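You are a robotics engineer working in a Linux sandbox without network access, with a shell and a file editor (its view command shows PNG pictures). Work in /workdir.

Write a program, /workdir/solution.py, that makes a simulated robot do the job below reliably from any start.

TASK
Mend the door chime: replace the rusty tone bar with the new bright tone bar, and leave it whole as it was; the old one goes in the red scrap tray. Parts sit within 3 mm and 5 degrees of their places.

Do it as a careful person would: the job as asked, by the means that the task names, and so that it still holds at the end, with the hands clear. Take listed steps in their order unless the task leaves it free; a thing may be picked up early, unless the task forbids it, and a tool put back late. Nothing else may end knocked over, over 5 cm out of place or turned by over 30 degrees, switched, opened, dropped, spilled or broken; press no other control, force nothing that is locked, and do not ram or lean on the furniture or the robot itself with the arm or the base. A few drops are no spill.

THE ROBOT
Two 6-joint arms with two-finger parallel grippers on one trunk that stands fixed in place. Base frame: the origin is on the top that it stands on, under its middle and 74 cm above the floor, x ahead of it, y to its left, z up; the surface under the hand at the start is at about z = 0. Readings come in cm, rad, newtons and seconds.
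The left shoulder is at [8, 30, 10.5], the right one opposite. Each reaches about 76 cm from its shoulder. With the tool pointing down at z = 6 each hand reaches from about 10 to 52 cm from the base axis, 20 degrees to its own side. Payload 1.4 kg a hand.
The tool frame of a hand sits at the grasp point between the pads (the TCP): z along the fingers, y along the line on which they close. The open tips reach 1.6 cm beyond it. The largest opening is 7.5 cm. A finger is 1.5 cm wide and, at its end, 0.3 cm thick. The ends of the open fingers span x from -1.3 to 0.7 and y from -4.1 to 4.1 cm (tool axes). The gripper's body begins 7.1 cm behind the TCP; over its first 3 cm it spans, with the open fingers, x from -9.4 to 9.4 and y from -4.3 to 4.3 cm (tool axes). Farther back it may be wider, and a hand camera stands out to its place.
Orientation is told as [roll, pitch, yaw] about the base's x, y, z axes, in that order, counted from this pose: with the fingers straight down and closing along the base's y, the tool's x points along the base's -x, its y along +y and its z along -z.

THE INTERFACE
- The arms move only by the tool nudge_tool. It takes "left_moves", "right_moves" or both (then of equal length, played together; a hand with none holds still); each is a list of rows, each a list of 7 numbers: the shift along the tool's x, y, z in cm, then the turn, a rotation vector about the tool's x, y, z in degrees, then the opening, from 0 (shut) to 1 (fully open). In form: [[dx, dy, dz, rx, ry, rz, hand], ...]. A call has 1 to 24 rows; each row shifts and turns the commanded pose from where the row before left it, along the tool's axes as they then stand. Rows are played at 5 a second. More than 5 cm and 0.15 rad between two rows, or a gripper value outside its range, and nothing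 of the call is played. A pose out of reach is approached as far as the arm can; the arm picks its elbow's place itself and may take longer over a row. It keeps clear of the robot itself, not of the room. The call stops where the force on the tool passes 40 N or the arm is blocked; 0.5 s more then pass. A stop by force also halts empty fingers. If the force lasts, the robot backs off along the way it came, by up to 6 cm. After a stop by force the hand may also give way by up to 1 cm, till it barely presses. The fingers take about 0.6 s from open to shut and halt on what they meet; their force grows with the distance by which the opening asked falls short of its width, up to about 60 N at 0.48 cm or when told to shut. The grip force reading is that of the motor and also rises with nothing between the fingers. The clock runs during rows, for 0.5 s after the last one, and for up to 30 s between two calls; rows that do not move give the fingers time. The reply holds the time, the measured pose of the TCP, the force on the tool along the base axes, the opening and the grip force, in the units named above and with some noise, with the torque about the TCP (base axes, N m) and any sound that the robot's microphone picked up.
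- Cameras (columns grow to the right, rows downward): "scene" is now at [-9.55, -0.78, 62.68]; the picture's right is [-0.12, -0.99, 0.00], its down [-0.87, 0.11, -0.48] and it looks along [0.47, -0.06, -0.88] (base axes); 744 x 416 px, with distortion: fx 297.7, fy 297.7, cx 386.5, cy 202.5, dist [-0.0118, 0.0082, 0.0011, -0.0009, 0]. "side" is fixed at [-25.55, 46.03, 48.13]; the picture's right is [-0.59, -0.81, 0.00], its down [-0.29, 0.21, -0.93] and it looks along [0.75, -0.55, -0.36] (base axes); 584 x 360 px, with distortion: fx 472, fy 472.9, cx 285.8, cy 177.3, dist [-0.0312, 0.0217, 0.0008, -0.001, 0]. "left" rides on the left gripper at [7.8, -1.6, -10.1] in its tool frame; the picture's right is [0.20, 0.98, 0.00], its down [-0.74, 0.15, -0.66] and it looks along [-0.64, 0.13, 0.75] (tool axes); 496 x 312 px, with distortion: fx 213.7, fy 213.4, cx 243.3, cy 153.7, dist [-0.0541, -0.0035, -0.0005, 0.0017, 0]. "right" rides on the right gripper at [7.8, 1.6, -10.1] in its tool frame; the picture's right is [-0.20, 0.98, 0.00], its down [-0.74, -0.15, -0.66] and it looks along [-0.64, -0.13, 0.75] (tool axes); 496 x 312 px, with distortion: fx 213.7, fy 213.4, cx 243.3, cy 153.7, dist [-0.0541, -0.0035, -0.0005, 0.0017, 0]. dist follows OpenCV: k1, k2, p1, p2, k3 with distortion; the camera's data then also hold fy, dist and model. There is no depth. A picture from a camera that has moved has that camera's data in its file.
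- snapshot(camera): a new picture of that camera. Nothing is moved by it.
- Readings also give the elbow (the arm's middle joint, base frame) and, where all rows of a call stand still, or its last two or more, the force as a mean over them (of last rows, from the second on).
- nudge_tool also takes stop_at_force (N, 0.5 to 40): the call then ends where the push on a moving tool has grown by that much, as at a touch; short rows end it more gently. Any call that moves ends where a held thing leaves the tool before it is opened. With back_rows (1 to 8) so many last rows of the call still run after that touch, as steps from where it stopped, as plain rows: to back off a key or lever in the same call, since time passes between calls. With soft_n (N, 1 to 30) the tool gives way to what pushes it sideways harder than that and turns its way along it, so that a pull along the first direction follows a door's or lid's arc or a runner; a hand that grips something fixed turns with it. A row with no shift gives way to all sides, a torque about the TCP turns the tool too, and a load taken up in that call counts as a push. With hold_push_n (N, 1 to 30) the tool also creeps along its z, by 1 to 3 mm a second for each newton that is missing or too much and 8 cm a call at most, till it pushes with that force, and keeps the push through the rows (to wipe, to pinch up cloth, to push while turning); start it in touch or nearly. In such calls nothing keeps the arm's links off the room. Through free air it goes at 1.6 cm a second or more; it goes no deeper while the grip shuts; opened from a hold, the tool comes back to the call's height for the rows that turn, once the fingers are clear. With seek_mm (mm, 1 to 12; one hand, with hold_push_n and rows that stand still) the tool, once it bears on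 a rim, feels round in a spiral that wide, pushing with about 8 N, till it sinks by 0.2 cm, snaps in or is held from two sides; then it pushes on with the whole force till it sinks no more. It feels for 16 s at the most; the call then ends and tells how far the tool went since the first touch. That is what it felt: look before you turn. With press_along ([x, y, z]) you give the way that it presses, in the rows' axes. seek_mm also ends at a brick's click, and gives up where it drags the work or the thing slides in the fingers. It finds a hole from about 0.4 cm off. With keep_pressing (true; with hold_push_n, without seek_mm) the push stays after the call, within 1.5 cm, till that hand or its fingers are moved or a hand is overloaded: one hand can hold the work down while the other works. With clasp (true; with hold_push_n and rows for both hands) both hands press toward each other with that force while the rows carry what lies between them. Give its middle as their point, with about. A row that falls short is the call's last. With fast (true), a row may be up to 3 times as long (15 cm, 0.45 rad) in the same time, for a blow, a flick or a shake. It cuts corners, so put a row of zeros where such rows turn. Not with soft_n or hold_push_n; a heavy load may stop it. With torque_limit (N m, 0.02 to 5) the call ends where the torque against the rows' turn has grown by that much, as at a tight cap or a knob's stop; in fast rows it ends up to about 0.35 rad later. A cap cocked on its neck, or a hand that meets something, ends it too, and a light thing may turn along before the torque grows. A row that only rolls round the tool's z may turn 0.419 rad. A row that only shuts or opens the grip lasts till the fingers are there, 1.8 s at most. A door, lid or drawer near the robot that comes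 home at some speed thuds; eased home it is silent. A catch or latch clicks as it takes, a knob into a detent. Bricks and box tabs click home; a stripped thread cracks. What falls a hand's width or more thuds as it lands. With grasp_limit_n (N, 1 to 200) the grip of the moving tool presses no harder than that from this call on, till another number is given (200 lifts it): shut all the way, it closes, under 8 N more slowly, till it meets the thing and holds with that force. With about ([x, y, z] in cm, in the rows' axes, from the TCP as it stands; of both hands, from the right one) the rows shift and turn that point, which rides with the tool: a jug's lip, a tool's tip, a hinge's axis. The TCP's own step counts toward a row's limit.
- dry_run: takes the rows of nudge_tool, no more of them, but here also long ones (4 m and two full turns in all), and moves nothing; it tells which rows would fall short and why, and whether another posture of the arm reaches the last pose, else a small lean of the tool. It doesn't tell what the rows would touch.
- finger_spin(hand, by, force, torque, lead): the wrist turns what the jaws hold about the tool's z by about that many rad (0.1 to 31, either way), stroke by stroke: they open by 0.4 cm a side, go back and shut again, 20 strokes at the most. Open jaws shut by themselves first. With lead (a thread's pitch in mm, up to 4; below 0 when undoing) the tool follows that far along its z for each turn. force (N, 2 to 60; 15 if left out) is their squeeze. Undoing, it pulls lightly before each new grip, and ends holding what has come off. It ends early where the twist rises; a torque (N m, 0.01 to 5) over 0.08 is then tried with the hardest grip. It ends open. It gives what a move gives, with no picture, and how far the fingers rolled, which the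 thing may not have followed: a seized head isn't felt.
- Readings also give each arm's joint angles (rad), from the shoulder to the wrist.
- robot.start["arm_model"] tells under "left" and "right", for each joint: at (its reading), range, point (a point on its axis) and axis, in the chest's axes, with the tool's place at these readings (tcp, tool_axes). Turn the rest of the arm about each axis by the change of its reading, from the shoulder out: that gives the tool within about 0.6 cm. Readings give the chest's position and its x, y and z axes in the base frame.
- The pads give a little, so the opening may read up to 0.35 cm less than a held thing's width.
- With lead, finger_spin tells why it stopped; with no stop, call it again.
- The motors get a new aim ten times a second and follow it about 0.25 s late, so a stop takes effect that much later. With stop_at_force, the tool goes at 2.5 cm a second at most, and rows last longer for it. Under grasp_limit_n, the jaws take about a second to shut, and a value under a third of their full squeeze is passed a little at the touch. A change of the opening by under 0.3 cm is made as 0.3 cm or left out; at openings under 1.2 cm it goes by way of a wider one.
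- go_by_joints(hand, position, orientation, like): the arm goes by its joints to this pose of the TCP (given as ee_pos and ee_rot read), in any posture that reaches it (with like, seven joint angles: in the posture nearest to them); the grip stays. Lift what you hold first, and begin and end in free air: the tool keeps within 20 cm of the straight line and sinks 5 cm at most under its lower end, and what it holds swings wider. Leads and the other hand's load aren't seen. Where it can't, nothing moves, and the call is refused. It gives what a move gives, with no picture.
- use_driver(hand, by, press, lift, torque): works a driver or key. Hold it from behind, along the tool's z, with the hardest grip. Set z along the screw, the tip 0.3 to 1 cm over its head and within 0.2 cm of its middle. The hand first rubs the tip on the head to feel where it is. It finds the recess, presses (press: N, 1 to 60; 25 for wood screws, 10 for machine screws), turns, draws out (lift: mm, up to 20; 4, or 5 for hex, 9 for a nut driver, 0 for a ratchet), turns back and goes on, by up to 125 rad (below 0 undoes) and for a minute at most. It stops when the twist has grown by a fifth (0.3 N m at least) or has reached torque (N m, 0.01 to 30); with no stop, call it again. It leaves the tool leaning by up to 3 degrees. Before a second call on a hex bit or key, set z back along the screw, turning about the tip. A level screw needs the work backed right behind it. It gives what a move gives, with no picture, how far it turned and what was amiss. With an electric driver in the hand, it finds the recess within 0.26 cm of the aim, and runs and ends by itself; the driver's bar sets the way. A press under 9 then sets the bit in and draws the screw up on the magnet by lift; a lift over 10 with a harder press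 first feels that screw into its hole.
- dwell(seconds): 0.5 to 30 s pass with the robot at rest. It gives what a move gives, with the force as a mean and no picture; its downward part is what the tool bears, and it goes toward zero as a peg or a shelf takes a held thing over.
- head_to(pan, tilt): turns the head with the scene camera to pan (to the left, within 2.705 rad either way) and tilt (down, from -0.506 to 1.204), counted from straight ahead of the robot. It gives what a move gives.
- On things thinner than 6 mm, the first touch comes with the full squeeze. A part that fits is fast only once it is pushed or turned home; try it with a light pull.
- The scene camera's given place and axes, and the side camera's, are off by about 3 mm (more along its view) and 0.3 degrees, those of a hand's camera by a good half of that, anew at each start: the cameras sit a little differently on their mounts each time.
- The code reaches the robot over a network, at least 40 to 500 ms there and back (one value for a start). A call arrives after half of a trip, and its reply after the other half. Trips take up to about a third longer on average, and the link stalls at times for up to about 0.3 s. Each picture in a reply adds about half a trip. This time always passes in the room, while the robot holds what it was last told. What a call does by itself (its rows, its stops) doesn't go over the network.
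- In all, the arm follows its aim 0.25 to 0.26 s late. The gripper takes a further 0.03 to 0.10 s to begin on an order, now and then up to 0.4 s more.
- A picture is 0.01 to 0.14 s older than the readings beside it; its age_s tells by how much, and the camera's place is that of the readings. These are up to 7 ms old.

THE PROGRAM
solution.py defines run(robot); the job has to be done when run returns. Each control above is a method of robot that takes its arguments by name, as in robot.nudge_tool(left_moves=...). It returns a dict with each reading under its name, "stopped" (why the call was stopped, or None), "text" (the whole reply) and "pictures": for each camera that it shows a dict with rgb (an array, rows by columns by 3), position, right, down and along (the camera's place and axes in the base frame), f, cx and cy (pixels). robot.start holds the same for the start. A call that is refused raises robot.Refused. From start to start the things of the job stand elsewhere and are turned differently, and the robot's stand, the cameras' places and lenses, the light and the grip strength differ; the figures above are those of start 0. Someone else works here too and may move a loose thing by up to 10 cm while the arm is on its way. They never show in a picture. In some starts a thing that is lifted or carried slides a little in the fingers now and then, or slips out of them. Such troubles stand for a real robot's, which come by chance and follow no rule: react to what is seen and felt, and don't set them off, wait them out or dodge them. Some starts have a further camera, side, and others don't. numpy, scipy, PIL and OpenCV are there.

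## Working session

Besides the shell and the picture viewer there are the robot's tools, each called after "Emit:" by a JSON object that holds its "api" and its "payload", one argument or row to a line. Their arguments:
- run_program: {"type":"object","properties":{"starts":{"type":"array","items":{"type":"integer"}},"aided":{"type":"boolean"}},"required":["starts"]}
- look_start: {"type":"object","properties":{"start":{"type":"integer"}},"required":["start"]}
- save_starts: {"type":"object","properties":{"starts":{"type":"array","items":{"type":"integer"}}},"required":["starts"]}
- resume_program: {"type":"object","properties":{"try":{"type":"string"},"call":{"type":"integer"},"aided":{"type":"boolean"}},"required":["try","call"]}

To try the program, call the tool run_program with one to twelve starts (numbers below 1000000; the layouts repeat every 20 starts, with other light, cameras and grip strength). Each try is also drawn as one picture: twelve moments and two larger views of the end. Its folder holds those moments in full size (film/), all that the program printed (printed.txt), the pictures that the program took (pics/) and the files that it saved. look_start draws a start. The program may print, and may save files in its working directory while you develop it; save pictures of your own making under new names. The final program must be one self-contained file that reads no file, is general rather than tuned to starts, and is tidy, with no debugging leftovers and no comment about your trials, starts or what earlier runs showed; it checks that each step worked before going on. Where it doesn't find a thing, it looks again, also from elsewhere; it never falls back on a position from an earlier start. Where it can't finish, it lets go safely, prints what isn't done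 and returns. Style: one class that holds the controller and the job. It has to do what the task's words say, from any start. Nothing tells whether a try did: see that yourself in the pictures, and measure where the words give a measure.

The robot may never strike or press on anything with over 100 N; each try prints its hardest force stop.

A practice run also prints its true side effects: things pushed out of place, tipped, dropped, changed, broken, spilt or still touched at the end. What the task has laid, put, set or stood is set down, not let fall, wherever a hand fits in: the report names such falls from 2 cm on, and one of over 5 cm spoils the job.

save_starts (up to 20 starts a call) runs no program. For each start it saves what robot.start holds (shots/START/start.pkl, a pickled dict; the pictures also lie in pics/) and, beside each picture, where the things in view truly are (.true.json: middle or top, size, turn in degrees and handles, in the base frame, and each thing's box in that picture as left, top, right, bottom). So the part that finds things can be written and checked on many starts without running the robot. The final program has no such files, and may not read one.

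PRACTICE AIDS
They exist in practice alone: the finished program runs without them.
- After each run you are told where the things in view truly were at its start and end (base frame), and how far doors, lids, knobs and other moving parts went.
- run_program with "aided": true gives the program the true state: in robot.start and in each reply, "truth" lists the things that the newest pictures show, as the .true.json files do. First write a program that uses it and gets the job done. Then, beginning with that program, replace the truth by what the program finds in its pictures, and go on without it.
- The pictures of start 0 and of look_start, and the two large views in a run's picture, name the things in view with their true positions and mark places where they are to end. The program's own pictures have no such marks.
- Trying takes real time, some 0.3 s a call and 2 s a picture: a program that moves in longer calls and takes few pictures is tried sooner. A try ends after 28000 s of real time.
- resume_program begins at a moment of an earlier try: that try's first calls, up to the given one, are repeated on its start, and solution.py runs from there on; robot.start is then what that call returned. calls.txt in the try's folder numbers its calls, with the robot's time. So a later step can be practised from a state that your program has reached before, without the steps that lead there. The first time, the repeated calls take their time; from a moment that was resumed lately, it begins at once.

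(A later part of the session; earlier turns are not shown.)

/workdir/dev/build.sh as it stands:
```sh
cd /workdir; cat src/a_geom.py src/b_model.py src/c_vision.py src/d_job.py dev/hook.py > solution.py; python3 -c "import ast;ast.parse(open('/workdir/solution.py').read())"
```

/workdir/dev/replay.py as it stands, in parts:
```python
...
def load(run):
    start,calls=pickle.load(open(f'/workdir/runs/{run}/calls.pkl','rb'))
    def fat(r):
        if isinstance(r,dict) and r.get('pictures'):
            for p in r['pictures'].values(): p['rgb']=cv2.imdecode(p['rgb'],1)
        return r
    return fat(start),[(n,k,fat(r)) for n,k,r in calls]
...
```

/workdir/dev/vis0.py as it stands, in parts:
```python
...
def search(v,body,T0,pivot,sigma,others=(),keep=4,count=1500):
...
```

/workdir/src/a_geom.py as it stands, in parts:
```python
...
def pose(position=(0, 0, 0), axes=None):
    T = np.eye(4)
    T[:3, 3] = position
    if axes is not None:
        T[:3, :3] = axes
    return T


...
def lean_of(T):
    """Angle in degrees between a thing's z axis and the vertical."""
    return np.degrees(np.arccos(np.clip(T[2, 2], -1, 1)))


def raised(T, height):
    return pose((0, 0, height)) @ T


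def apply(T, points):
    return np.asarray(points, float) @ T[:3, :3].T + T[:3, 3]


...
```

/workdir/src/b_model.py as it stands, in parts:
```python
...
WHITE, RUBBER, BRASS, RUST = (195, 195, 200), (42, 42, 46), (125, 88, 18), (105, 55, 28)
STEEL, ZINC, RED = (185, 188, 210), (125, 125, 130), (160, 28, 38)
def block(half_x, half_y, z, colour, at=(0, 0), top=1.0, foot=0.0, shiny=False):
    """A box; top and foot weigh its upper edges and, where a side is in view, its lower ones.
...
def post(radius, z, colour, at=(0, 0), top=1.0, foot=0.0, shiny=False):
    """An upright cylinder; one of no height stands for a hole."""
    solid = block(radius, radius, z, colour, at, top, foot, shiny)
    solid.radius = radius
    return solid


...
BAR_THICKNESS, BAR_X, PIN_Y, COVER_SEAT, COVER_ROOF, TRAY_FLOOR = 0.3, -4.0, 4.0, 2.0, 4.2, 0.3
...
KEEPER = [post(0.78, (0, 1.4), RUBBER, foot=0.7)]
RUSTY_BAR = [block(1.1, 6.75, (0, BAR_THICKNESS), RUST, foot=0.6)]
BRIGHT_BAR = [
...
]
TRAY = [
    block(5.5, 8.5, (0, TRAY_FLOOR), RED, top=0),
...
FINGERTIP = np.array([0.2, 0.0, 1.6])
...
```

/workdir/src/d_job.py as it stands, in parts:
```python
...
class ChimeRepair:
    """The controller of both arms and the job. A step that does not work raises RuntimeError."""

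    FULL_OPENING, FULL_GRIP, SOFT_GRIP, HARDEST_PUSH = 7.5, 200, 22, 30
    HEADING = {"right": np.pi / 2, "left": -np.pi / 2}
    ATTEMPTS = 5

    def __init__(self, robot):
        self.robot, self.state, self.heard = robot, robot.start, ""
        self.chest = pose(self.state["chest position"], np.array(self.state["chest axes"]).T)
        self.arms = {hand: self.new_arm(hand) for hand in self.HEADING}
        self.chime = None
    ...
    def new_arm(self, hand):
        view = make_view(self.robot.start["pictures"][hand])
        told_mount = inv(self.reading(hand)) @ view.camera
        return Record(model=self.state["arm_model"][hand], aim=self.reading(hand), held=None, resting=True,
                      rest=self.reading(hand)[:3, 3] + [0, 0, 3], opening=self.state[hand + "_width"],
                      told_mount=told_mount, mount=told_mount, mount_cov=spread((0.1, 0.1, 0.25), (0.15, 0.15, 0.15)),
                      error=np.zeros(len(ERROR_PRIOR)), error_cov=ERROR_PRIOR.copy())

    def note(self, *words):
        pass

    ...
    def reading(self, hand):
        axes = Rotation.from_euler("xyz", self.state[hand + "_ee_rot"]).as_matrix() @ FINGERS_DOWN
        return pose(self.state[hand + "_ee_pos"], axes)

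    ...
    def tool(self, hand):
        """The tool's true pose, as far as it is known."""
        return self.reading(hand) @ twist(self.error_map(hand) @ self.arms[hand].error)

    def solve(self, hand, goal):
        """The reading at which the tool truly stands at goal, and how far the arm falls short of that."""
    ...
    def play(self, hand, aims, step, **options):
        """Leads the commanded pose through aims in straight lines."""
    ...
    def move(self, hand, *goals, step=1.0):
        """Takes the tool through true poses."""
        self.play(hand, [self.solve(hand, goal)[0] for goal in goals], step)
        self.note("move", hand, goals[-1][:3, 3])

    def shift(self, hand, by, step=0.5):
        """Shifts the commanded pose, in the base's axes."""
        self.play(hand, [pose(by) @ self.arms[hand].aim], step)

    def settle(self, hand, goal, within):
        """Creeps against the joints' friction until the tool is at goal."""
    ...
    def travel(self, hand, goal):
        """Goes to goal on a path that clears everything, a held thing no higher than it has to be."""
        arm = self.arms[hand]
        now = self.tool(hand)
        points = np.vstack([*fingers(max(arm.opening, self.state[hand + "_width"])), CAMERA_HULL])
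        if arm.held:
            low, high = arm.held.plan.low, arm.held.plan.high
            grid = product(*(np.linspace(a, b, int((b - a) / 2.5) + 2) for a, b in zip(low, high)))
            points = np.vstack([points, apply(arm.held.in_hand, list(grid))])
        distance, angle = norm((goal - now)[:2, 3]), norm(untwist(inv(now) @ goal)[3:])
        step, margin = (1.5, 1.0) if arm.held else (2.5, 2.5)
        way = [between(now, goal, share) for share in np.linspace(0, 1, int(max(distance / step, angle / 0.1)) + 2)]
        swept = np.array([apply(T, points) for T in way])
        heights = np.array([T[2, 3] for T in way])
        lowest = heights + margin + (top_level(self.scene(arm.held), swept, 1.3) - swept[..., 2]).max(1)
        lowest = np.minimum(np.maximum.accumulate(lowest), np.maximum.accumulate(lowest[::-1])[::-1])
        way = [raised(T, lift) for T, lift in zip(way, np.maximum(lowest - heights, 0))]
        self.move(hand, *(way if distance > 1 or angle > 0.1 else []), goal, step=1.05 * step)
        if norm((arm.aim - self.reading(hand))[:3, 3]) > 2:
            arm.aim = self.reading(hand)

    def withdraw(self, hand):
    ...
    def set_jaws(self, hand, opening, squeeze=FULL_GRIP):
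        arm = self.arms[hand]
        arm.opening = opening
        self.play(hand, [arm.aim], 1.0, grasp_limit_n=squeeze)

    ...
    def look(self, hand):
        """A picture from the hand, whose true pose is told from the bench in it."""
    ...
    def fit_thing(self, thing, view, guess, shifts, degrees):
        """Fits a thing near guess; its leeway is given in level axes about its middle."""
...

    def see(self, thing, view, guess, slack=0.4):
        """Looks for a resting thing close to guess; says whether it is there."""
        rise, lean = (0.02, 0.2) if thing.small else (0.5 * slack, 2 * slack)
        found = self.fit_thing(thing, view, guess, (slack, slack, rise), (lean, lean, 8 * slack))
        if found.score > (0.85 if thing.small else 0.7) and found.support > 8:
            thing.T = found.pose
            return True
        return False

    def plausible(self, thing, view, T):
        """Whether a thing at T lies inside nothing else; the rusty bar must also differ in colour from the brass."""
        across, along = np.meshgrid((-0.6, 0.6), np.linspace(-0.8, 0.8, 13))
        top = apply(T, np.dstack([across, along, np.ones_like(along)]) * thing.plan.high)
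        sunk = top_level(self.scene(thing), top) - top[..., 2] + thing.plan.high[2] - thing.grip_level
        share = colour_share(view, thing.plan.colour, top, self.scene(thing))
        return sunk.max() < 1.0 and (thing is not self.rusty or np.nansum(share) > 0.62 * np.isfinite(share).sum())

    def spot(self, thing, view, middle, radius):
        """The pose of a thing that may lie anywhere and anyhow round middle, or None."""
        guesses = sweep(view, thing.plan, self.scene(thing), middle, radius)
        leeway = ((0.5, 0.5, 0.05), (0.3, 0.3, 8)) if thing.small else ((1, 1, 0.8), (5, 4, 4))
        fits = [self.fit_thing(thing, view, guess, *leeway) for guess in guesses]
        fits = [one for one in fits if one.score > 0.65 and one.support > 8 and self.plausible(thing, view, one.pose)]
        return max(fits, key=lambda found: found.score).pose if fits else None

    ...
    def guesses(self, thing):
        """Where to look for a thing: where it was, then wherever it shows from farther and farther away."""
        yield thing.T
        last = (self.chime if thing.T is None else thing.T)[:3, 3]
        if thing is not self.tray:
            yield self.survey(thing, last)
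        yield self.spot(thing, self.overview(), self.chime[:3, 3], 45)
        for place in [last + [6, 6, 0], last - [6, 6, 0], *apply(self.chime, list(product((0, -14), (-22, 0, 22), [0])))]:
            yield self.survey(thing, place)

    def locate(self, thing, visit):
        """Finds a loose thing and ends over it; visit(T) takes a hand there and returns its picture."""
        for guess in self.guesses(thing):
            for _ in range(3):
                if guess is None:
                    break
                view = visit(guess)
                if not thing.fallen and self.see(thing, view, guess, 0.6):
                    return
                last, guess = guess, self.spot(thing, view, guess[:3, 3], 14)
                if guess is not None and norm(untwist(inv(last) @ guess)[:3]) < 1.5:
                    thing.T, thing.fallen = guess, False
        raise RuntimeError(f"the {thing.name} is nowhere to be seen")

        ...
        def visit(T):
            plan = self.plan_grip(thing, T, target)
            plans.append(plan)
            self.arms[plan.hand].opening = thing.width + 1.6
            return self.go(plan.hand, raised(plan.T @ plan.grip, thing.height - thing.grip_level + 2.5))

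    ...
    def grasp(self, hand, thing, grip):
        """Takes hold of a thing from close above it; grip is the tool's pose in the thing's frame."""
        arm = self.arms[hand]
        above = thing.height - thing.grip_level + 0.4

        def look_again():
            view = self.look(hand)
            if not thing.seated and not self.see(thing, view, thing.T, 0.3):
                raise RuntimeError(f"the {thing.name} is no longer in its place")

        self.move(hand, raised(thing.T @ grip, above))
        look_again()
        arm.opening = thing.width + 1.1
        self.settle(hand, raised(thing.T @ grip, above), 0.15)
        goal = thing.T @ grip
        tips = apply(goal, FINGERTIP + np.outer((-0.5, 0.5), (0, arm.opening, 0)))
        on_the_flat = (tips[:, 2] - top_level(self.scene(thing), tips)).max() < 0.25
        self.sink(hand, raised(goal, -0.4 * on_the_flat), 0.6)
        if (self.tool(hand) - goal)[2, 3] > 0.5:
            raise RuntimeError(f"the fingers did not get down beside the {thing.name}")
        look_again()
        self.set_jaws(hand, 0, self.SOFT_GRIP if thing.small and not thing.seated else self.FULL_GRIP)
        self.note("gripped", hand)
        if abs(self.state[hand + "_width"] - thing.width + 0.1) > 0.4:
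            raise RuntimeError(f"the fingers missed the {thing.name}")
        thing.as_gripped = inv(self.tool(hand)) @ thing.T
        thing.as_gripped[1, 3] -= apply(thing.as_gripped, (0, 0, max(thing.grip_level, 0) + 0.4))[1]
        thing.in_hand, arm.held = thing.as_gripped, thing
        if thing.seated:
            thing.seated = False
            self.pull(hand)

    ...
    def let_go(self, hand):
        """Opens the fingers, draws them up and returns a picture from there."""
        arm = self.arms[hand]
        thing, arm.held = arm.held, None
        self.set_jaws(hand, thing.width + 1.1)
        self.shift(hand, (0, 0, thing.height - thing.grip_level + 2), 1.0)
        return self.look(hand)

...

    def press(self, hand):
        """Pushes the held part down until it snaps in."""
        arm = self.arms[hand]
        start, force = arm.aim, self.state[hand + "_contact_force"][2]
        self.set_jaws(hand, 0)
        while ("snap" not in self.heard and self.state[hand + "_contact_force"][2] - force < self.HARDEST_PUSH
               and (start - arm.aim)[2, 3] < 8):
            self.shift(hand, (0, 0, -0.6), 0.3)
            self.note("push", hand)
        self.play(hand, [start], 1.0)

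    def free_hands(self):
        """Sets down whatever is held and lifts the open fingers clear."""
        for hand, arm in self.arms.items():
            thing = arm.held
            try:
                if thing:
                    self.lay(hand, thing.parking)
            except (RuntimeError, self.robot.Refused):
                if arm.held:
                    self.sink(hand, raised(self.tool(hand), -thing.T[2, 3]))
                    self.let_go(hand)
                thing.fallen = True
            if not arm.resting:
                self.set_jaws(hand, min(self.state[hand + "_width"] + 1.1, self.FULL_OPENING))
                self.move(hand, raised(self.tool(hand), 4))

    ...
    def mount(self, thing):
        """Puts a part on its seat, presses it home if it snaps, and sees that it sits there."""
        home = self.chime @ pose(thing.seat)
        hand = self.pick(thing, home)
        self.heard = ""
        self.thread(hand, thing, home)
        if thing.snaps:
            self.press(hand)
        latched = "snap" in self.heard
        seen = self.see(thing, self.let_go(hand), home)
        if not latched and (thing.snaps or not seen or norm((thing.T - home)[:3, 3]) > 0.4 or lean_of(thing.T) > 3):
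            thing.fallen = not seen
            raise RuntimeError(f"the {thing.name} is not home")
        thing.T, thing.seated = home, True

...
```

View /tmp/a.png

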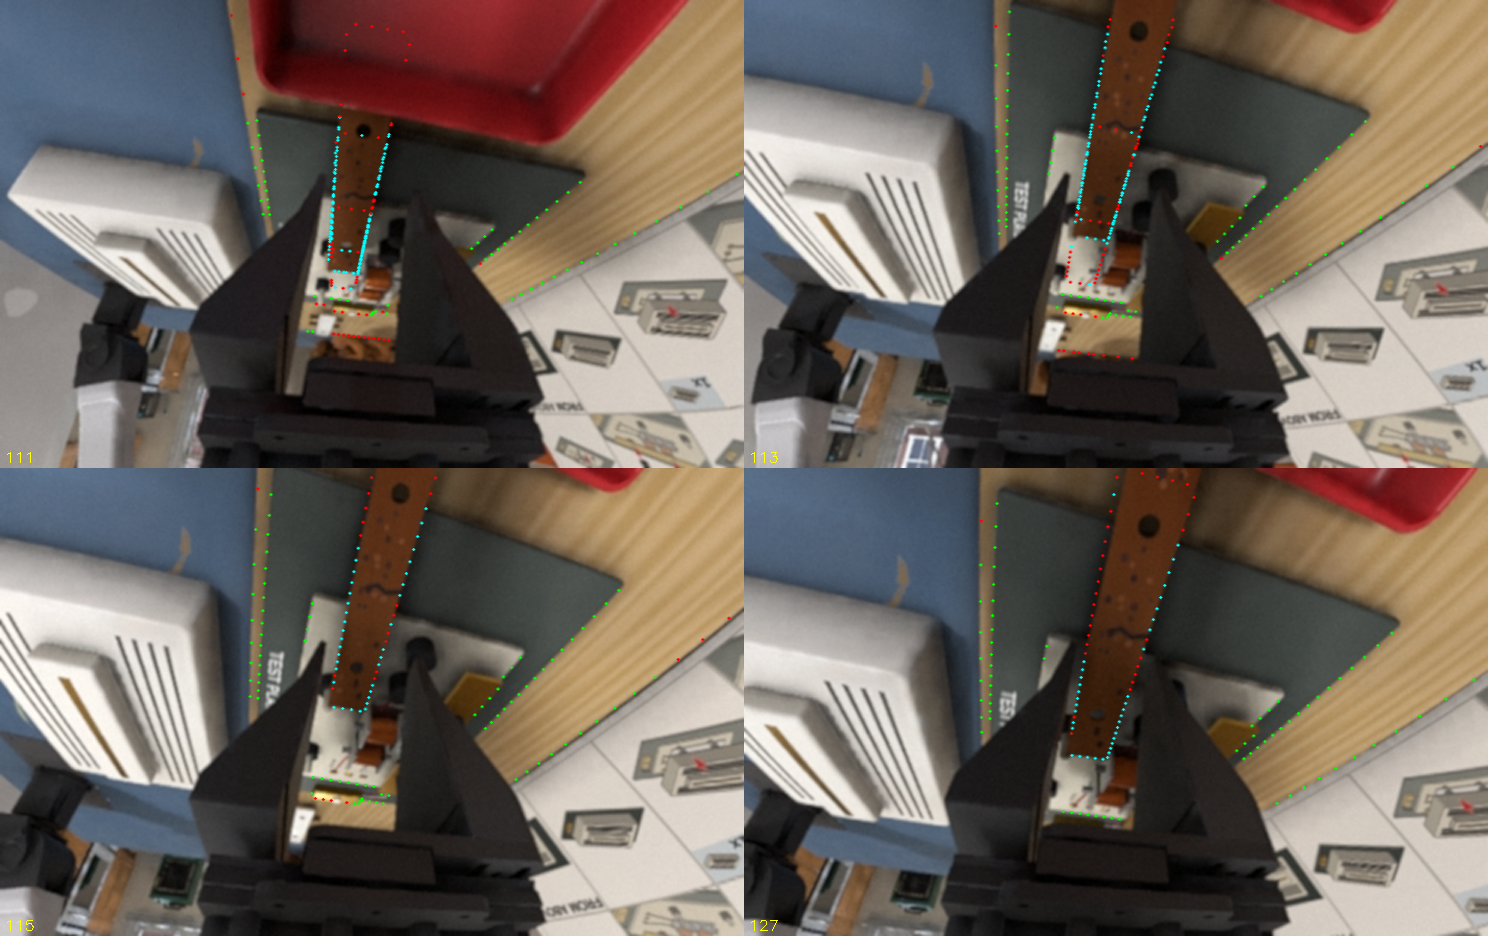

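View /tmp/b.png

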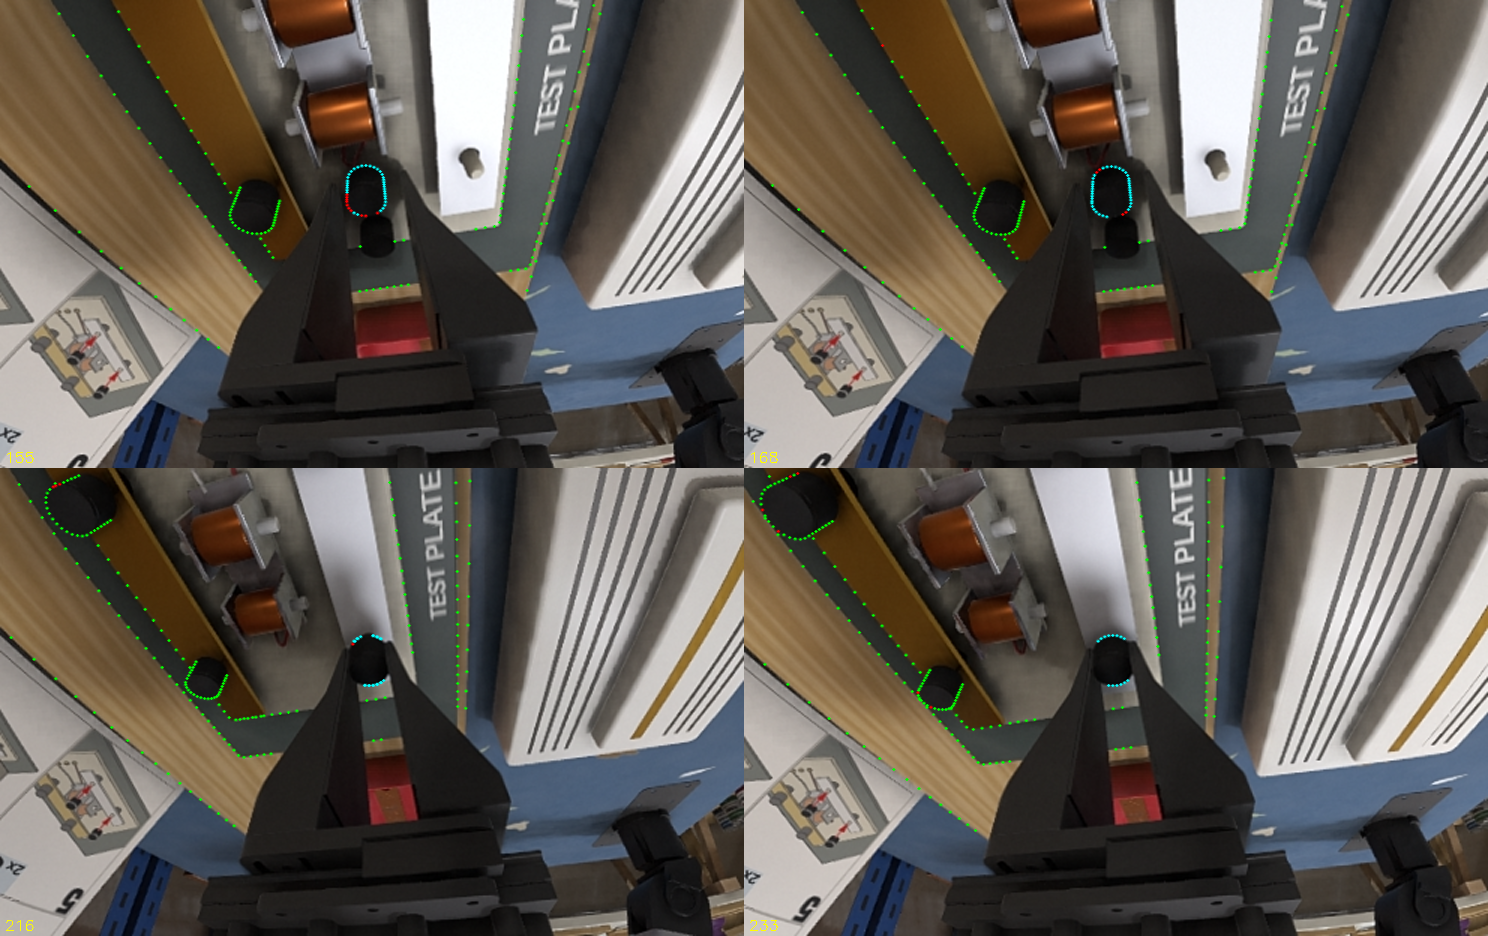

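```bash
cd /workdir && python3 - <<'E'
import sys,glob,re,pickle,collections
c=collections.Counter(); ex={}
for d in sorted(glob.glob('runs/01[01]_*')):
    st,calls=pickle.load(open(d+'/calls.pkl','rb'))
    for i,(name,kw,r) in enumerate(calls):
        if isinstance(r,str): c['REF '+r[:60]]+=1; continue
        for l in r['text'].split('\n'):
            if not re.match(r'(t:|left_|right_|chest|head pan|(left|right) joints allow)',l):
                k=re.sub(r'[-\d.]+','#',l)[:90]; c[k]+=1; ex.setdefault(k,(d,i+1,l,[x for x in r if x not in st]))
for k,v in c.most_common(): print(v,ex.get(k,k))
E
```

```text
556 ('runs/010_start20', 2, 'taken', ['taken'])
41 ('runs/010_start26', 182, 'stops so far: 2, the hardest at 45 N', ["right joints allow a turn about the tool's z of", 'stops so far', 'stopped in row 2 (right hand)'])
39 ('runs/010_start26', 178, 'right hand out of reach, approached as far as the arm can: row 1 (row 1: joint 4 at its end (1 is at the shoulder); short by 0.8 cm and 0.0 rad)', ['right hand out of reach, approached as far as the arm can', "right joints allow a turn about the tool's z of", 'stops so far'])
25 ('runs/010_start20', 13, 'heard: pop', ["right joints allow a turn about the tool's z of", 'heard'])
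9 ('runs/011_start20', 189, 'heard: snap', ["right joints allow a turn about the tool's z of", 'heard'])
4 ('runs/010_start26', 177, 'stops so far: 1', ["right joints allow a turn about the tool's z of", 'heard', 'stops so far', 'stopped in row 22 (right hand)'])
4 ('runs/010_start26', 193, 'left hand out of reach, approached as far as the arm can: row 7 (row 7: the arm would meet the other arm; short by 2.0 cm and 0.035 rad)', ['left hand out of reach, approached as far as the arm can', "left joints allow a turn about the tool's z of", 'stops so far'])
2 ('runs/010_start20', 245, 'left hand out of reach, approached as far as the arm can: row 2 (row 2: joint 4 at its end (1 is at the shoulder); short by 0.8 cm and 0.0 rad)', ['left hand out of reach, approached as far as the arm can', "left joints allow a turn about the tool's z of"])
2 ('runs/010_start26', 203, 'the right forearm leant on something, up to 4 N', ['left hand out of reach, approached as far as the arm can', "left joints allow a turn about the tool's z of", 'the right forearm leant on something, up to 4 N', 'stops so far'])
1 ('runs/010_start20', 109, 'right hand out of reach, approached as far as the arm can: row 1 (row 1: joint 3, 4 at its end (1 is at the shoulder); short by 0.8 cm and 0.0 rad)', ['right hand out of reach, approached as far as the arm can', "right joints allow a turn about the tool's z of"])
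1 ('runs/010_start20', 198, 'heard: pop, pop', ["right joints allow a turn about the tool's z of", 'heard'])
1 ('runs/010_start26', 99, 'stopped in row 7 (right hand): the held thing left the tool; the commanded pose is now the measured one', ["right joints allow a turn about the tool's z of", 'stopped in row 7 (right hand)'])
1 ('runs/010_start26', 177, 'stopped in row 22 (right hand): the arm was blocked (hand on something outside); the commanded pose is now the measured one', ["right joints allow a turn about the tool's z of", 'heard', 'stops so far', 'stopped in row 22 (right hand)'])
1 ('runs/010_start26', 182, 'stopped in row 2 (right hand): the force on the tool passed its limit at 45 N (the readings are from after the stop); the commanded pose is now the measured one', ["right joints allow a turn about the tool's z of", 'stops so far', 'stopped in row 2 (right hand)'])
1 ('runs/010_start32', 109, "right hand out of reach, approached as far as the arm can: row 5 (row 5: the arm can't take that pose from this posture; short by 0.5 cm and 0.0 rad)", ['right hand out of reach, approached as far as the arm can', "right joints allow a turn about the tool's z of"])
1 ('runs/011_start28', 107, 'stopped in row 11 (left hand): the held thing left the tool; the commanded pose is now the measured one', ["left joints allow a turn about the tool's z of", 'stopped in row 11 (left hand)'])
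```

```bash
cd /workdir && python3 - <<'E'
import pickle,numpy as np
st,calls=pickle.load(open('runs/011_start28/calls.pkl','rb'))
for n in (92,94,95,97):
    name,kw,r=calls[n-1]; print(n,name,list(kw),len(kw.get('right_moves',[])),r['t'],r['right_ee_pos'],r['right_ee_rot'],r['right_joint angles'],r['stopped'])
print(st['right_ee_pos']); print(np.round(calls[93][1]['right_moves'],2)[[0,1,2,-3,-2,-1]]); print(calls[93][2]['text'][-300:])
E
grep -h " move " runs/01[01]_*/log.txt | python3 -c "
import sys,re,numpy as np
for l in sys.stdin:
    v=np.array(re.search(r'lead \[([^\]]*)\]',l).group(1).split(),float)
    if np.linalg.norm(v)>1.2: print(l[:110])
" | head -20; grep -n "aim = " src_v1/d_job.py | head
```

```text
92 nudge_tool ['right_moves'] 4 97.5 [39.68, 0.75, 6.6] [0.031, -0.193, 1.517] [0.749, 0.791, 0.0, 0.941, 1.292, 1.414, -0.761] None
94 nudge_tool ['right_moves'] 16 101.5 [40.63, -26.91, 14.49] [0.072, -0.134, 1.522] [0.141, 0.375, 0.0, 1.281, 1.529, 1.424, -1.388] None
95 nudge_tool ['left_moves'] 0 106.0 [40.64, -26.92, 14.49] [0.072, -0.134, 1.522] [0.141, 0.377, 0.0, 1.281, 1.531, 1.426, -1.388] None
97 nudge_tool ['left_moves'] 0 107.6 [40.64, -26.92, 14.5] [0.072, -0.134, 1.522] [0.141, 0.377, 0.0, 1.281, 1.531, 1.426, -1.388] None
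[39.9, -29.68, 12.84]
[[-0.1  -0.04 -1.45  0.16 -0.61  0.05  0.36]
 [ 1.08 -0.08 -0.77 -0.1   0.21 -0.    0.36]
 [ 1.08 -0.08 -0.77 -0.1   0.21 -0.    0.36]
 [ 2.22 -0.13 -0.95 -0.21  0.2  -0.03  0.36]
 [ 2.22 -0.13 -0.88 -0.18  0.16 -0.04  0.36]
 [ 0.    0.    0.   -0.   -0.    0.    0.36]]
as the arm can: row 14 (row 14: joint 4 at its end (1 is at the shoulder); short by 0.9 cm and 0.0 rad)
right joints allow a turn about the tool's z of: [0.175, -0.524]
chest position: [-0.0, -0.0, 10.52]
chest axes: [[1.0, 0.0, 0.0], [0.0, 1.0, 0.0], [0.0, 0.0, 1.0]]
head pan, tilt: [-0.082, 0.733]
109 110.5 move r tip [-1.66 26.03 7.30] lead [-0.21 0.27 -2.44] F [0.5 0.5 0.7] w 3.80 off [0.23 -0.23 2.45]

222 304.7 move l tip [0.32 30.59 5.85] lead [-0.87 0.14 -1.10] F [1.6 -1.3 7.8] w 3.80 off [0.85 -0.12 1.16]

245 339.9 move l tip [-13.98 28.96 14.91] lead [0.13 -0.11 2.85] F [-1.0 1.3 0.8] w 7.49 off [-0.12 0.06 -2.99
246 342.8 move l tip [-0.20 42.56 10.89] lead [0.23 -0.19 2.55] F [-2.1 -0.1 -1.8] w 7.49 off [-0.15 0.18 -2.5
283 416.9 move l tip [-13.85 29.02 14.85] lead [0.07 -0.12 2.92] F [-0.5 0.4 -0.7] w 7.49 off [-0.05 0.07 -3.0
284 419.7 move l tip [-0.17 42.65 10.81] lead [0.21 -0.28 2.64] F [-2.0 0.1 -0.8] w 7.49 off [-0.12 0.27 -2.63
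172 216.3 move r tip [-1.06 15.61 3.77] lead [-0.99 9.80 1.28] F [2.4 -15.6 -0.9] w 2.13 thing [-1.06 15.77 4.
175 223.1 move r tip [1.26 2.13 4.33] lead [3.58 -18.39 9.25] F [-9.1 23.0 -0.4] w 1.55 thing [1.21 2.14 4.62]
179 232.0 move r tip [0.66 -0.86 4.04] lead [-14.20 26.49 -2.90] F [5.2 -0.9 19.5] w 1.48 thing [0.58 -0.59 4.
191 245.7 move r tip [-1.66 5.92 4.55] lead [0.03 -0.01 4.08] F [1.7 2.9 2.2] w 4.35 off [-0.01 0.00 -4.00]

192 246.8 move r tip [-1.66 5.92 4.55] lead [7.17 -23.35 9.25] F [2.7 0.8 2.5] w 4.35 off [-7.03 23.84 -9.35]

193 248.8 move l tip [2.82 30.66 11.48] lead [-4.48 -23.43 -4.86] F [2.3 1.8 1.3] w 3.79 off [4.77 24.06 4.29]
196 252.8 move r tip [-0.37 5.93 5.01] lead [-1.26 -7.23 9.23] F [5.7 1.7 2.1] w 7.41 off [1.23 7.53 -9.31]

198 254.3 move r tip [-1.67 6.09 4.53] lead [-0.09 5.05 1.39] F [0.5 0.7 0.6] w 3.79 off [0.17 -4.67 -1.41]

87:                arm.aim = aim
91:                arm.aim = self.reading(hand)
```

```bash
cd /workdir && python3 - <<'E'
p='src/b_model.py'; s=open(p).read()
old=s[s.index('RUSTY_BAR = '):s.index('TRAY = [')]
s=s.replace(old,'''BAR_HOLES = [post(0.38, (BAR_THICKNESS, BAR_THICKNESS + 0.01), RUBBER, (0, y), top=0.4, shiny=True)
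             for y in (-PIN_Y, PIN_Y)]
RUSTY_BAR = [block(1.1, 6.75, (0, BAR_THICKNESS), RUST, foot=0.6), *BAR_HOLES]
BRIGHT_BAR = [block(1.1, 6.75, (0, BAR_THICKNESS), STEEL, shiny=True), *BAR_HOLES]
''')
open(p,'w').write(s)
p='src/d_job.py'; s=open(p).read()
def rep(a,b):
    global s
    assert s.count(a)==1,(s.count(a),a)
    s=s.replace(a,b)
def between(a,b): return s[s.index(a):s.index(b)]
rep("HARDEST_PUSH = 7.5, 200, 22, 30","HARDEST_PUSH = 7.5, 200, 22, 35")
rep("[:3, 3] + [0, 0, 3], opening","[:3, 3] + [-5, 0, 1], opening")
rep('''        """Takes the tool through true poses."""
        self.play(hand, [self.solve(hand, goal)[0] for goal in goals], step)
        self.note("move", hand, goals[-1][:3, 3])
''','''        """Takes the tool through true poses in free air. Where the arm falls short, the next rows start from there."""
        arm = self.arms[hand]
        self.play(hand, [self.solve(hand, goal)[0] for goal in goals], step)
        self.note("move", hand, goals[-1][:3, 3])
        if norm((arm.aim - self.reading(hand))[:3, 3]) > 1.5:
            arm.aim = self.reading(hand)
''')
rep('''        if norm((arm.aim - self.reading(hand))[:3, 3]) > 2:
            arm.aim = self.reading(hand)
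''','')
rep(between('    def see(self, thing','    def plausible('),'''    def see(self, thing, view, guess, slack=0.4, least=0.7):
        """Looks for a resting thing close to guess; says whether at least that share of its outline is there."""
        rise, lean = (0.02, 0.2) if thing.small else (0.5 * slack, 2 * slack)
        found = self.fit_thing(thing, view, guess, (slack, slack, rise), (lean, lean, 8 * slack))
        if found.score > least and found.support > 7:
            thing.T = found.pose
            return True
        return False

''')
rep('''        yield thing.T
        last =''','''        if not thing.fallen:
            yield thing.T
        last =''')
rep(between('                view = visit(guess)\n','        raise RuntimeError(f"the {thing.name} is nowhere'),'''                view = visit(guess)
                if self.see(thing, view, guess, 0.6, 0.85 if thing.small else 0.6) and self.plausible(thing, view, thing.T):
                    thing.fallen = False
                    return
                guess = self.spot(thing, view, guess[:3, 3], 14)
''')
rep(between('        above = thing.height - thing.grip_level + 0.4\n','        arm.opening = thing.width + 1.1\n'),'''        above = thing.height - thing.grip_level + 0.4
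        self.move(hand, raised(thing.T @ grip, above))
        view = self.look(hand)
        if not thing.seated and not self.see(thing, view, thing.T, 0.3, 0.5):
            raise RuntimeError(f"the {thing.name} is no longer in its place")
''')
rep('''        look_again()
        self.set_jaws(hand, 0, self.SOFT''','''        self.set_jaws(hand, 0, self.SOFT''')
rep('''        thing.as_gripped = inv(self.tool(hand)) @ thing.T
''','''        view = self.look(hand)
        if not thing.seated:
            self.see(thing, view, thing.T, 0.15)
        thing.as_gripped = inv(self.tool(hand)) @ thing.T
''')
rep(between('    def press(self, hand):','    def free_hands('),'''    def press(self, hand, thing):
        """Pushes a part down with the shut fingertips until it snaps in."""
        arm = self.arms[hand]
        axes = self.tool(hand)[:3, :3]
        above = pose(apply(thing.T, (0, 0, thing.height + 0.6)) - axes @ FINGERTIP, axes)
        self.set_jaws(hand, 0)
        self.move(hand, above)
        self.settle(hand, above, 0.15)
        start, force = arm.aim, self.state[hand + "_contact_force"][2]
        while "snap" not in self.heard and (start - arm.aim)[2, 3] < 10:
            left = self.HARDEST_PUSH + force - self.state[hand + "_contact_force"][2]
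            if left < 0:
                break
            off = (above - self.tool(hand))[:3, 3]
            self.shift(hand, (0.5 * off[0], 0.5 * off[1], -np.clip(left / 8, 0.3, 0.8)), 0.3)
            self.note("push", hand)
        self.play(hand, [start, raised(start, 1.5)], 1.0)
        arm.opening = thing.width + 1.1

''')
rep(between('        if thing.snaps:\n','        thing.T, thing.seated = home, True'),'''        seen = self.see(thing, self.let_go(hand), home, 0.3, 0.5)
        if not seen or norm((thing.T - home)[:3, 3]) > 0.5 or lean_of(thing.T) > 3:
            thing.fallen = not seen
            raise RuntimeError(f"the {thing.name} is not on its seat")
        if thing.snaps and "snap" not in self.heard:
            self.press(hand, thing)
            if "snap" not in self.heard:
                raise RuntimeError(f"the {thing.name} did not snap in")
''')
open(p,'w').write(s)
E
sh dev/build.sh; sed -n '/def mount/,/def attempt/p' src/d_job.py
```

```text
    def mount(self, thing):
        """Puts a part on its seat, presses it home if it snaps, and sees that it sits there."""
        home = self.chime @ pose(thing.seat)
        hand = self.pick(thing, home)
        self.heard = ""
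        self.thread(hand, thing, home)
        seen = self.see(thing, self.let_go(hand), home, 0.3, 0.5)
        if not seen or norm((thing.T - home)[:3, 3]) > 0.5 or lean_of(thing.T) > 3:
            thing.fallen = not seen
            raise RuntimeError(f"the {thing.name} is not on its seat")
        if thing.snaps and "snap" not in self.heard:
            self.press(hand, thing)
            if "snap" not in self.heard:
                raise RuntimeError(f"the {thing.name} did not snap in")
        thing.T, thing.seated = home, True

    def attempt(self, step, *things):
```

Emit:
{"api": "run_program", "payload": {
  "starts": [20,26,28,32,22,27]
}}

```text
start 20: the program ran to its end; ended at 475 s after 459 calls; force stops 0; side effects: dc frame was pushed out of place; picture: runs/012_start20/film.png
truly, at the start (base frame, cm): bright tone bar middle [36.9, -38.5, 2.2], turned -90.0 degrees; chime cover middle [39.4, -13.0, 4.8], turned -90.0 degrees; red scrap tray top [37.4, 13.0, 1.5], turned -90.0 degrees; chime test plate middle [39.4, -13.0, 3.1], turned -90.0 degrees; red scrap tray middle [37.4, 13.0, 2.7], turned -90.0 degrees; chime repair board middle [43.4, -13.0, 1.0], turned -90.0 degrees; door chime leaflet middle [67.9, -13.4, 13.3], turned -88.0 degrees; orange crew t-shirt middle [49.1, -61.1, 4.6], its own corners (two of the hem, then the upper outer ends) [[53.4, -51.3, 0.2], [51.5, -54.5, 0.2], [45.1, -51.5, 3.1], [46.5, -51.6, 0.4]], the middle of its top edge [47.0, -67.0, 7.9], 12% lying open
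truly, at the end (base frame, cm): brass tone bar middle [38.2, -9.7, 3.8], turned -70.0 degrees; bright tone bar middle [30.8, -12.5, 3.8], turned -70.0 degrees; rubber keeper middle [36.8, -5.9, 4.7], turned -70.0 degrees; rubber keeper middle [29.3, -8.7, 4.7], turned -65.0 degrees; rubber keeper middle [32.1, -16.2, 4.7], turned -70.0 degrees; chime cover middle [38.0, -11.5, 7.7], turned -105.0 degrees; rusty tone bar middle [37.3, 14.2, 1.8], turned -91.0 degrees; red scrap tray top [37.1, 14.0, 1.5], turned -90.0 degrees; red scrap tray middle [37.1, 14.0, 2.7], turned -90.0 degrees; chime test plate middle [34.4, -11.0, 3.1], turned -70.0 degrees; chime repair board middle [43.4, -13.0, 1.0], turned -90.0 degrees; orange crew t-shirt middle [49.1, -61.1, 4.6], its own corners (two of the hem, then the upper outer ends) [[53.4, -51.3, 0.2], [51.5, -54.5, 0.2], [45.1, -51.5, 3.1], [46.5, -51.6, 0.4]], the middle of its top edge [47.0, -67.0, 7.9], 12% lying open; door chime leaflet middle [67.9, -13.4, 13.3], turned -88.0 degrees
The cover does not go on.
The fingers did not get down beside the cover.
The fingers did not get down beside the cover.
The cover slipped out of the fingers.
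The cover is nowhere to be seen.
Not done: put the cover on.

start 26: the program ran to its end; ended at 402 s after 296 calls; force stops 0; side effects: none; picture: runs/012_start26/film.png
truly, at the start (base frame, cm): bright tone bar middle [31.9, -38.5, 2.2], turned -90.0 degrees; chime cover middle [34.4, -13.0, 4.8], turned -90.0 degrees; red scrap tray top [32.4, 13.0, 1.5], turned -90.0 degrees; chime test plate middle [34.4, -13.0, 3.1], turned -90.0 degrees; chime repair board middle [38.4, -13.0, 1.0], turned -90.0 degrees; red scrap tray middle [32.4, 13.0, 2.7], turned -90.0 degrees; door chime leaflet middle [63.0, -12.0, 13.3], turned -92.0 degrees; orange crew t-shirt middle [44.1, -61.1, 4.6], its own corners (two of the hem, then the upper outer ends) [[48.4, -51.3, 0.2], [46.5, -54.5, 0.2], [40.1, -51.5, 3.1], [41.5, -51.6, 0.4]], the middle of its top edge [42.0, -67.0, 7.9], 12% lying open
truly, at the end (base frame, cm): brass tone bar middle [38.4, -13.0, 3.8], turned -90.0 degrees; bright tone bar middle [30.5, -12.9, 3.8], turned -90.0 degrees; rubber keeper middle [38.4, -9.0, 4.7], turned -90.0 degrees; rubber keeper middle [38.4, -17.0, 4.7], turned -90.0 degrees; rubber keeper middle [34.6, -5.0, 3.4], turned -90.0 degrees; rubber keeper middle [29.8, 3.6, 2.0], turned -170.0 degrees; chime cover middle [16.7, -6.2, 2.8], turned -90.0 degrees; rusty tone bar middle [32.6, 12.6, 1.8], turned -89.0 degrees; red scrap tray top [32.4, 13.0, 1.5], turned -90.0 degrees; red scrap tray middle [32.4, 13.0, 2.7], turned -90.0 degrees; chime test plate middle [34.4, -13.0, 3.1], turned -90.0 degrees; chime repair board middle [38.4, -13.0, 1.0], turned -90.0 degrees; orange crew t-shirt middle [44.1, -61.1, 4.6], its own corners (two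 of the hem, then the upper outer ends) [[48.4, -51.3, 0.2], [46.5, -54.5, 0.2], [40.1, -51.5, 3.1], [41.5, -51.6, 0.4]], the middle of its top edge [42.0, -67.0, 7.9], 12% lying open; door chime leaflet middle [67.2, -11.4, 13.3], turned -84.0 degrees
The rusty bar slipped out of the fingers.
The bright bar slipped out of the fingers.
The keeper slipped out of the fingers.
The keeper is nowhere to be seen.
The keeper is nowhere to be seen.
The keeper is nowhere to be seen.
The keeper is nowhere to be seen.
Not done: put a keeper on, put a keeper on, put the cover on.

start 28: the program ran to its end; ended at 304 s after 294 calls; force stops 0; side effects: none; picture: runs/012_start28/film.png
truly, at the start (base frame, cm): bright tone bar middle [36.9, -28.5, 2.2], turned -90.0 degrees; chime cover middle [39.4, -3.0, 4.8], turned -90.0 degrees; red scrap tray top [37.4, 23.0, 1.5], turned -90.0 degrees; red scrap tray middle [37.4, 23.0, 2.7], turned -90.0 degrees; orange crew t-shirt middle [49.1, -51.1, 4.6], its own corners (two of the hem, then the upper outer ends) [[53.4, -41.3, 0.2], [51.5, -44.5, 0.2], [45.1, -41.5, 3.1], [46.5, -41.6, 0.4]], the middle of its top edge [47.0, -57.0, 7.9], 12% lying open; chime test plate middle [39.4, -3.0, 3.1], turned -90.0 degrees; chime repair board middle [43.4, -3.0, 1.0], turned -90.0 degrees; door chime leaflet middle [67.7, -1.0, 13.3], turned -89.0 degrees
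truly, at the end (base frame, cm): bright tone bar middle [35.4, -3.0, 3.8], turned -90.0 degrees; rubber keeper middle [35.4, 1.0, 4.7], turned -93.0 degrees; chime cover middle [39.4, -3.0, 4.8], turned -90.0 degrees; rusty tone bar middle [37.5, 22.9, 1.8], turned -90.0 degrees; red scrap tray top [37.4, 23.0, 1.5], turned -90.0 degrees; red scrap tray middle [37.4, 23.0, 2.7], turned -90.0 degrees; orange crew t-shirt middle [49.1, -51.1, 4.6], its own corners (two of the hem, then the upper outer ends) [[53.4, -41.3, 0.2], [51.5, -44.5, 0.2], [45.1, -41.5, 3.1], [46.5, -41.6, 0.4]], the middle of its top edge [47.0, -57.0, 7.9], 12% lying open; chime test plate middle [39.4, -3.0, 3.1], turned -90.0 degrees; chime repair board middle [43.4, -3.0, 1.0], turned -90.0 degrees; door chime leaflet middle [67.7, -1.0, 13.3], turned -89.0 degrees
The chime is mended.

start 32: the program ran to its end; ended at 366 s after 209 calls; force stops 0; side effects: none; picture: runs/012_start32/film.png
truly, at the start (base frame, cm): bright tone bar middle [36.9, -33.5, 2.2], turned -90.0 degrees; chime cover middle [39.4, -8.0, 4.8], turned -90.0 degrees; red scrap tray top [37.4, 18.0, 1.5], turned -90.0 degrees; red scrap tray middle [37.4, 18.0, 2.7], turned -90.0 degrees; chime test plate middle [39.4, -8.0, 3.1], turned -90.0 degrees; chime repair board middle [43.4, -8.0, 1.0], turned -90.0 degrees; orange crew t-shirt middle [49.1, -56.1, 4.6], its own corners (two of the hem, then the upper outer ends) [[53.4, -46.3, 0.2], [51.5, -49.5, 0.2], [45.1, -46.5, 3.1], [46.5, -46.6, 0.4]], the middle of its top edge [47.0, -62.0, 7.9], 12% lying open; door chime leaflet middle [67.3, -8.0, 13.3], turned -90.0 degrees
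truly, at the end (base frame, cm): brass tone bar middle [46.9, -7.4, 3.8], turned -106.0 degrees; bright tone bar middle [36.9, -33.5, 2.2], turned -90.0 degrees; rubber keeper middle [48.0, -3.5, 4.7], turned -106.0 degrees; rubber keeper middle [45.9, -11.2, 4.7], turned -106.0 degrees; rubber keeper middle [40.3, -1.4, 4.7], turned -111.0 degrees; rubber keeper middle [38.2, -9.1, 4.7], turned -106.0 degrees; chime cover middle [21.5, -6.1, 2.8], turned -90.0 degrees; rusty tone bar middle [39.3, -5.2, 3.8], turned -106.0 degrees; red scrap tray top [37.5, 18.5, 1.5], turned -89.0 degrees; red scrap tray middle [37.5, 18.5, 2.7], turned -89.0 degrees; chime repair board middle [43.4, -8.0, 1.0], turned -90.0 degrees; chime test plate middle [43.1, -6.3, 3.1], turned -106.0 degrees; orange crew t-shirt middle [49.1, -56.1, 4.6], its own corners (two of the hem, then the upper outer ends) [[53.4, -46.3, 0.2], [51.5, -49.5, 0.2], [45.1, -46.5, 3.1], [46.5, -46.6, 0.4]], the middle of its top edge [47.0, -62.0, 7.9], 12% lying open; door chime leaflet middle [67.3, -8.0, 13.3], turned -90.0 degrees
The keeper is not where it was set down.
The keeper is not where it was set down.
The keeper is nowhere to be seen.
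The keeper is nowhere to be seen.
The keeper is nowhere to be seen.
Not done: take a keeper off, take a keeper off, put the rusty bar in the tray, put the bright bar on, put a keeper on, put a keeper on, put the cover on.

start 22: the program ran to its end; ended at 292 s after 260 calls; force stops 0; side effects: none; picture: runs/012_start22/film.png
truly, at the start (base frame, cm): bright tone bar middle [31.9, -43.5, 2.2], turned -90.0 degrees; chime cover middle [34.4, -18.0, 4.8], turned -90.0 degrees; red scrap tray top [32.4, 8.0, 1.5], turned -90.0 degrees; chime test plate middle [34.4, -18.0, 3.1], turned -90.0 degrees; chime repair board middle [38.4, -18.0, 1.0], turned -90.0 degrees; red scrap tray middle [32.4, 8.0, 2.7], turned -90.0 degrees; door chime leaflet middle [62.3, -18.0, 13.3], turned -90.0 degrees; orange crew t-shirt middle [44.1, -66.1, 4.6], its own corners (two of the hem, then the upper outer ends) [[48.4, -56.3, 0.2], [46.5, -59.5, 0.2], [40.1, -56.5, 3.1], [41.5, -56.6, 0.4]], the middle of its top edge [42.0, -72.0, 7.9], 12% lying open
truly, at the end (base frame, cm): bright tone bar middle [30.4, -18.0, 3.8], turned -90.0 degrees; chime cover middle [34.4, -18.0, 4.8], turned -90.0 degrees; rusty tone bar middle [32.4, 8.1, 1.8], turned -90.0 degrees; red scrap tray top [32.4, 8.0, 1.5], turned -90.0 degrees; chime test plate middle [34.4, -18.0, 3.1], turned -90.0 degrees; chime repair board middle [38.4, -18.0, 1.0], turned -90.0 degrees; red scrap tray middle [32.4, 8.0, 2.7], turned -90.0 degrees; door chime leaflet middle [62.3, -18.0, 13.3], turned -90.0 degrees; orange crew t-shirt middle [44.1, -66.1, 4.6], its own corners (two of the hem, then the upper outer ends) [[48.4, -56.3, 0.2], [46.5, -59.5, 0.2], [40.1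, -56.5, 3.1], [41.5, -56.6, 0.4]], the middle of its top edge [42.0, -72.0, 7.9], 12% lying open
The chime is mended.

start 27: the program ran to its end; ended at 272 s after 283 calls; force stops 0; side effects: none; picture: runs/012_start27/film.png
truly, at the start (base frame, cm): bright tone bar middle [31.9, -43.5, 2.2], turned -90.0 degrees; chime cover middle [34.4, -18.0, 4.8], turned -90.0 degrees; red scrap tray top [32.4, 8.0, 1.5], turned -90.0 degrees; chime test plate middle [34.4, -18.0, 3.1], turned -90.0 degrees; chime repair board middle [38.4, -18.0, 1.0], turned -90.0 degrees; red scrap tray middle [32.4, 8.0, 2.7], turned -90.0 degrees; door chime leaflet middle [63.4, -18.8, 13.3], turned -90.0 degrees; orange crew t-shirt middle [44.1, -66.1, 4.6], its own corners (two of the hem, then the upper outer ends) [[48.4, -56.3, 0.2], [46.5, -59.5, 0.2], [40.1, -56.5, 3.1], [41.5, -56.6, 0.4]], the middle of its top edge [42.0, -72.0, 7.9], 12% lying open; load center board middle [40.0, -18.0, -24.1], turned -90.0 degrees
truly, at the end (base frame, cm): bright tone bar middle [30.4, -18.0, 3.8], turned -90.0 degrees; chime cover middle [34.4, -18.0, 4.8], turned -90.0 degrees; rusty tone bar middle [32.4, 7.8, 1.8], turned -90.0 degrees; red scrap tray top [32.4, 8.0, 1.5], turned -90.0 degrees; chime test plate middle [34.4, -18.0, 3.1], turned -90.0 degrees; chime repair board middle [38.4, -18.0, 1.0], turned -90.0 degrees; red scrap tray middle [32.4, 8.0, 2.7], turned -90.0 degrees; door chime leaflet middle [63.4, -18.8, 13.3], turned -90.0 degrees; orange crew t-shirt middle [44.1, -66.1, 4.6], its own corners (two of the hem, then the upper outer ends) [[48.4, -56.3, 0.2], [46.5, -59.5, 0.2], [40.1, -56.5, 3.1], [41.5, -56.6, 0.4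]], the middle of its top edge [42.0, -72.0, 7.9], 12% lying open; load center board middle [40.0, -18.0, -24.1], turned -90.0 degrees
The bright bar slipped out of the fingers.
The chime is mended.
```

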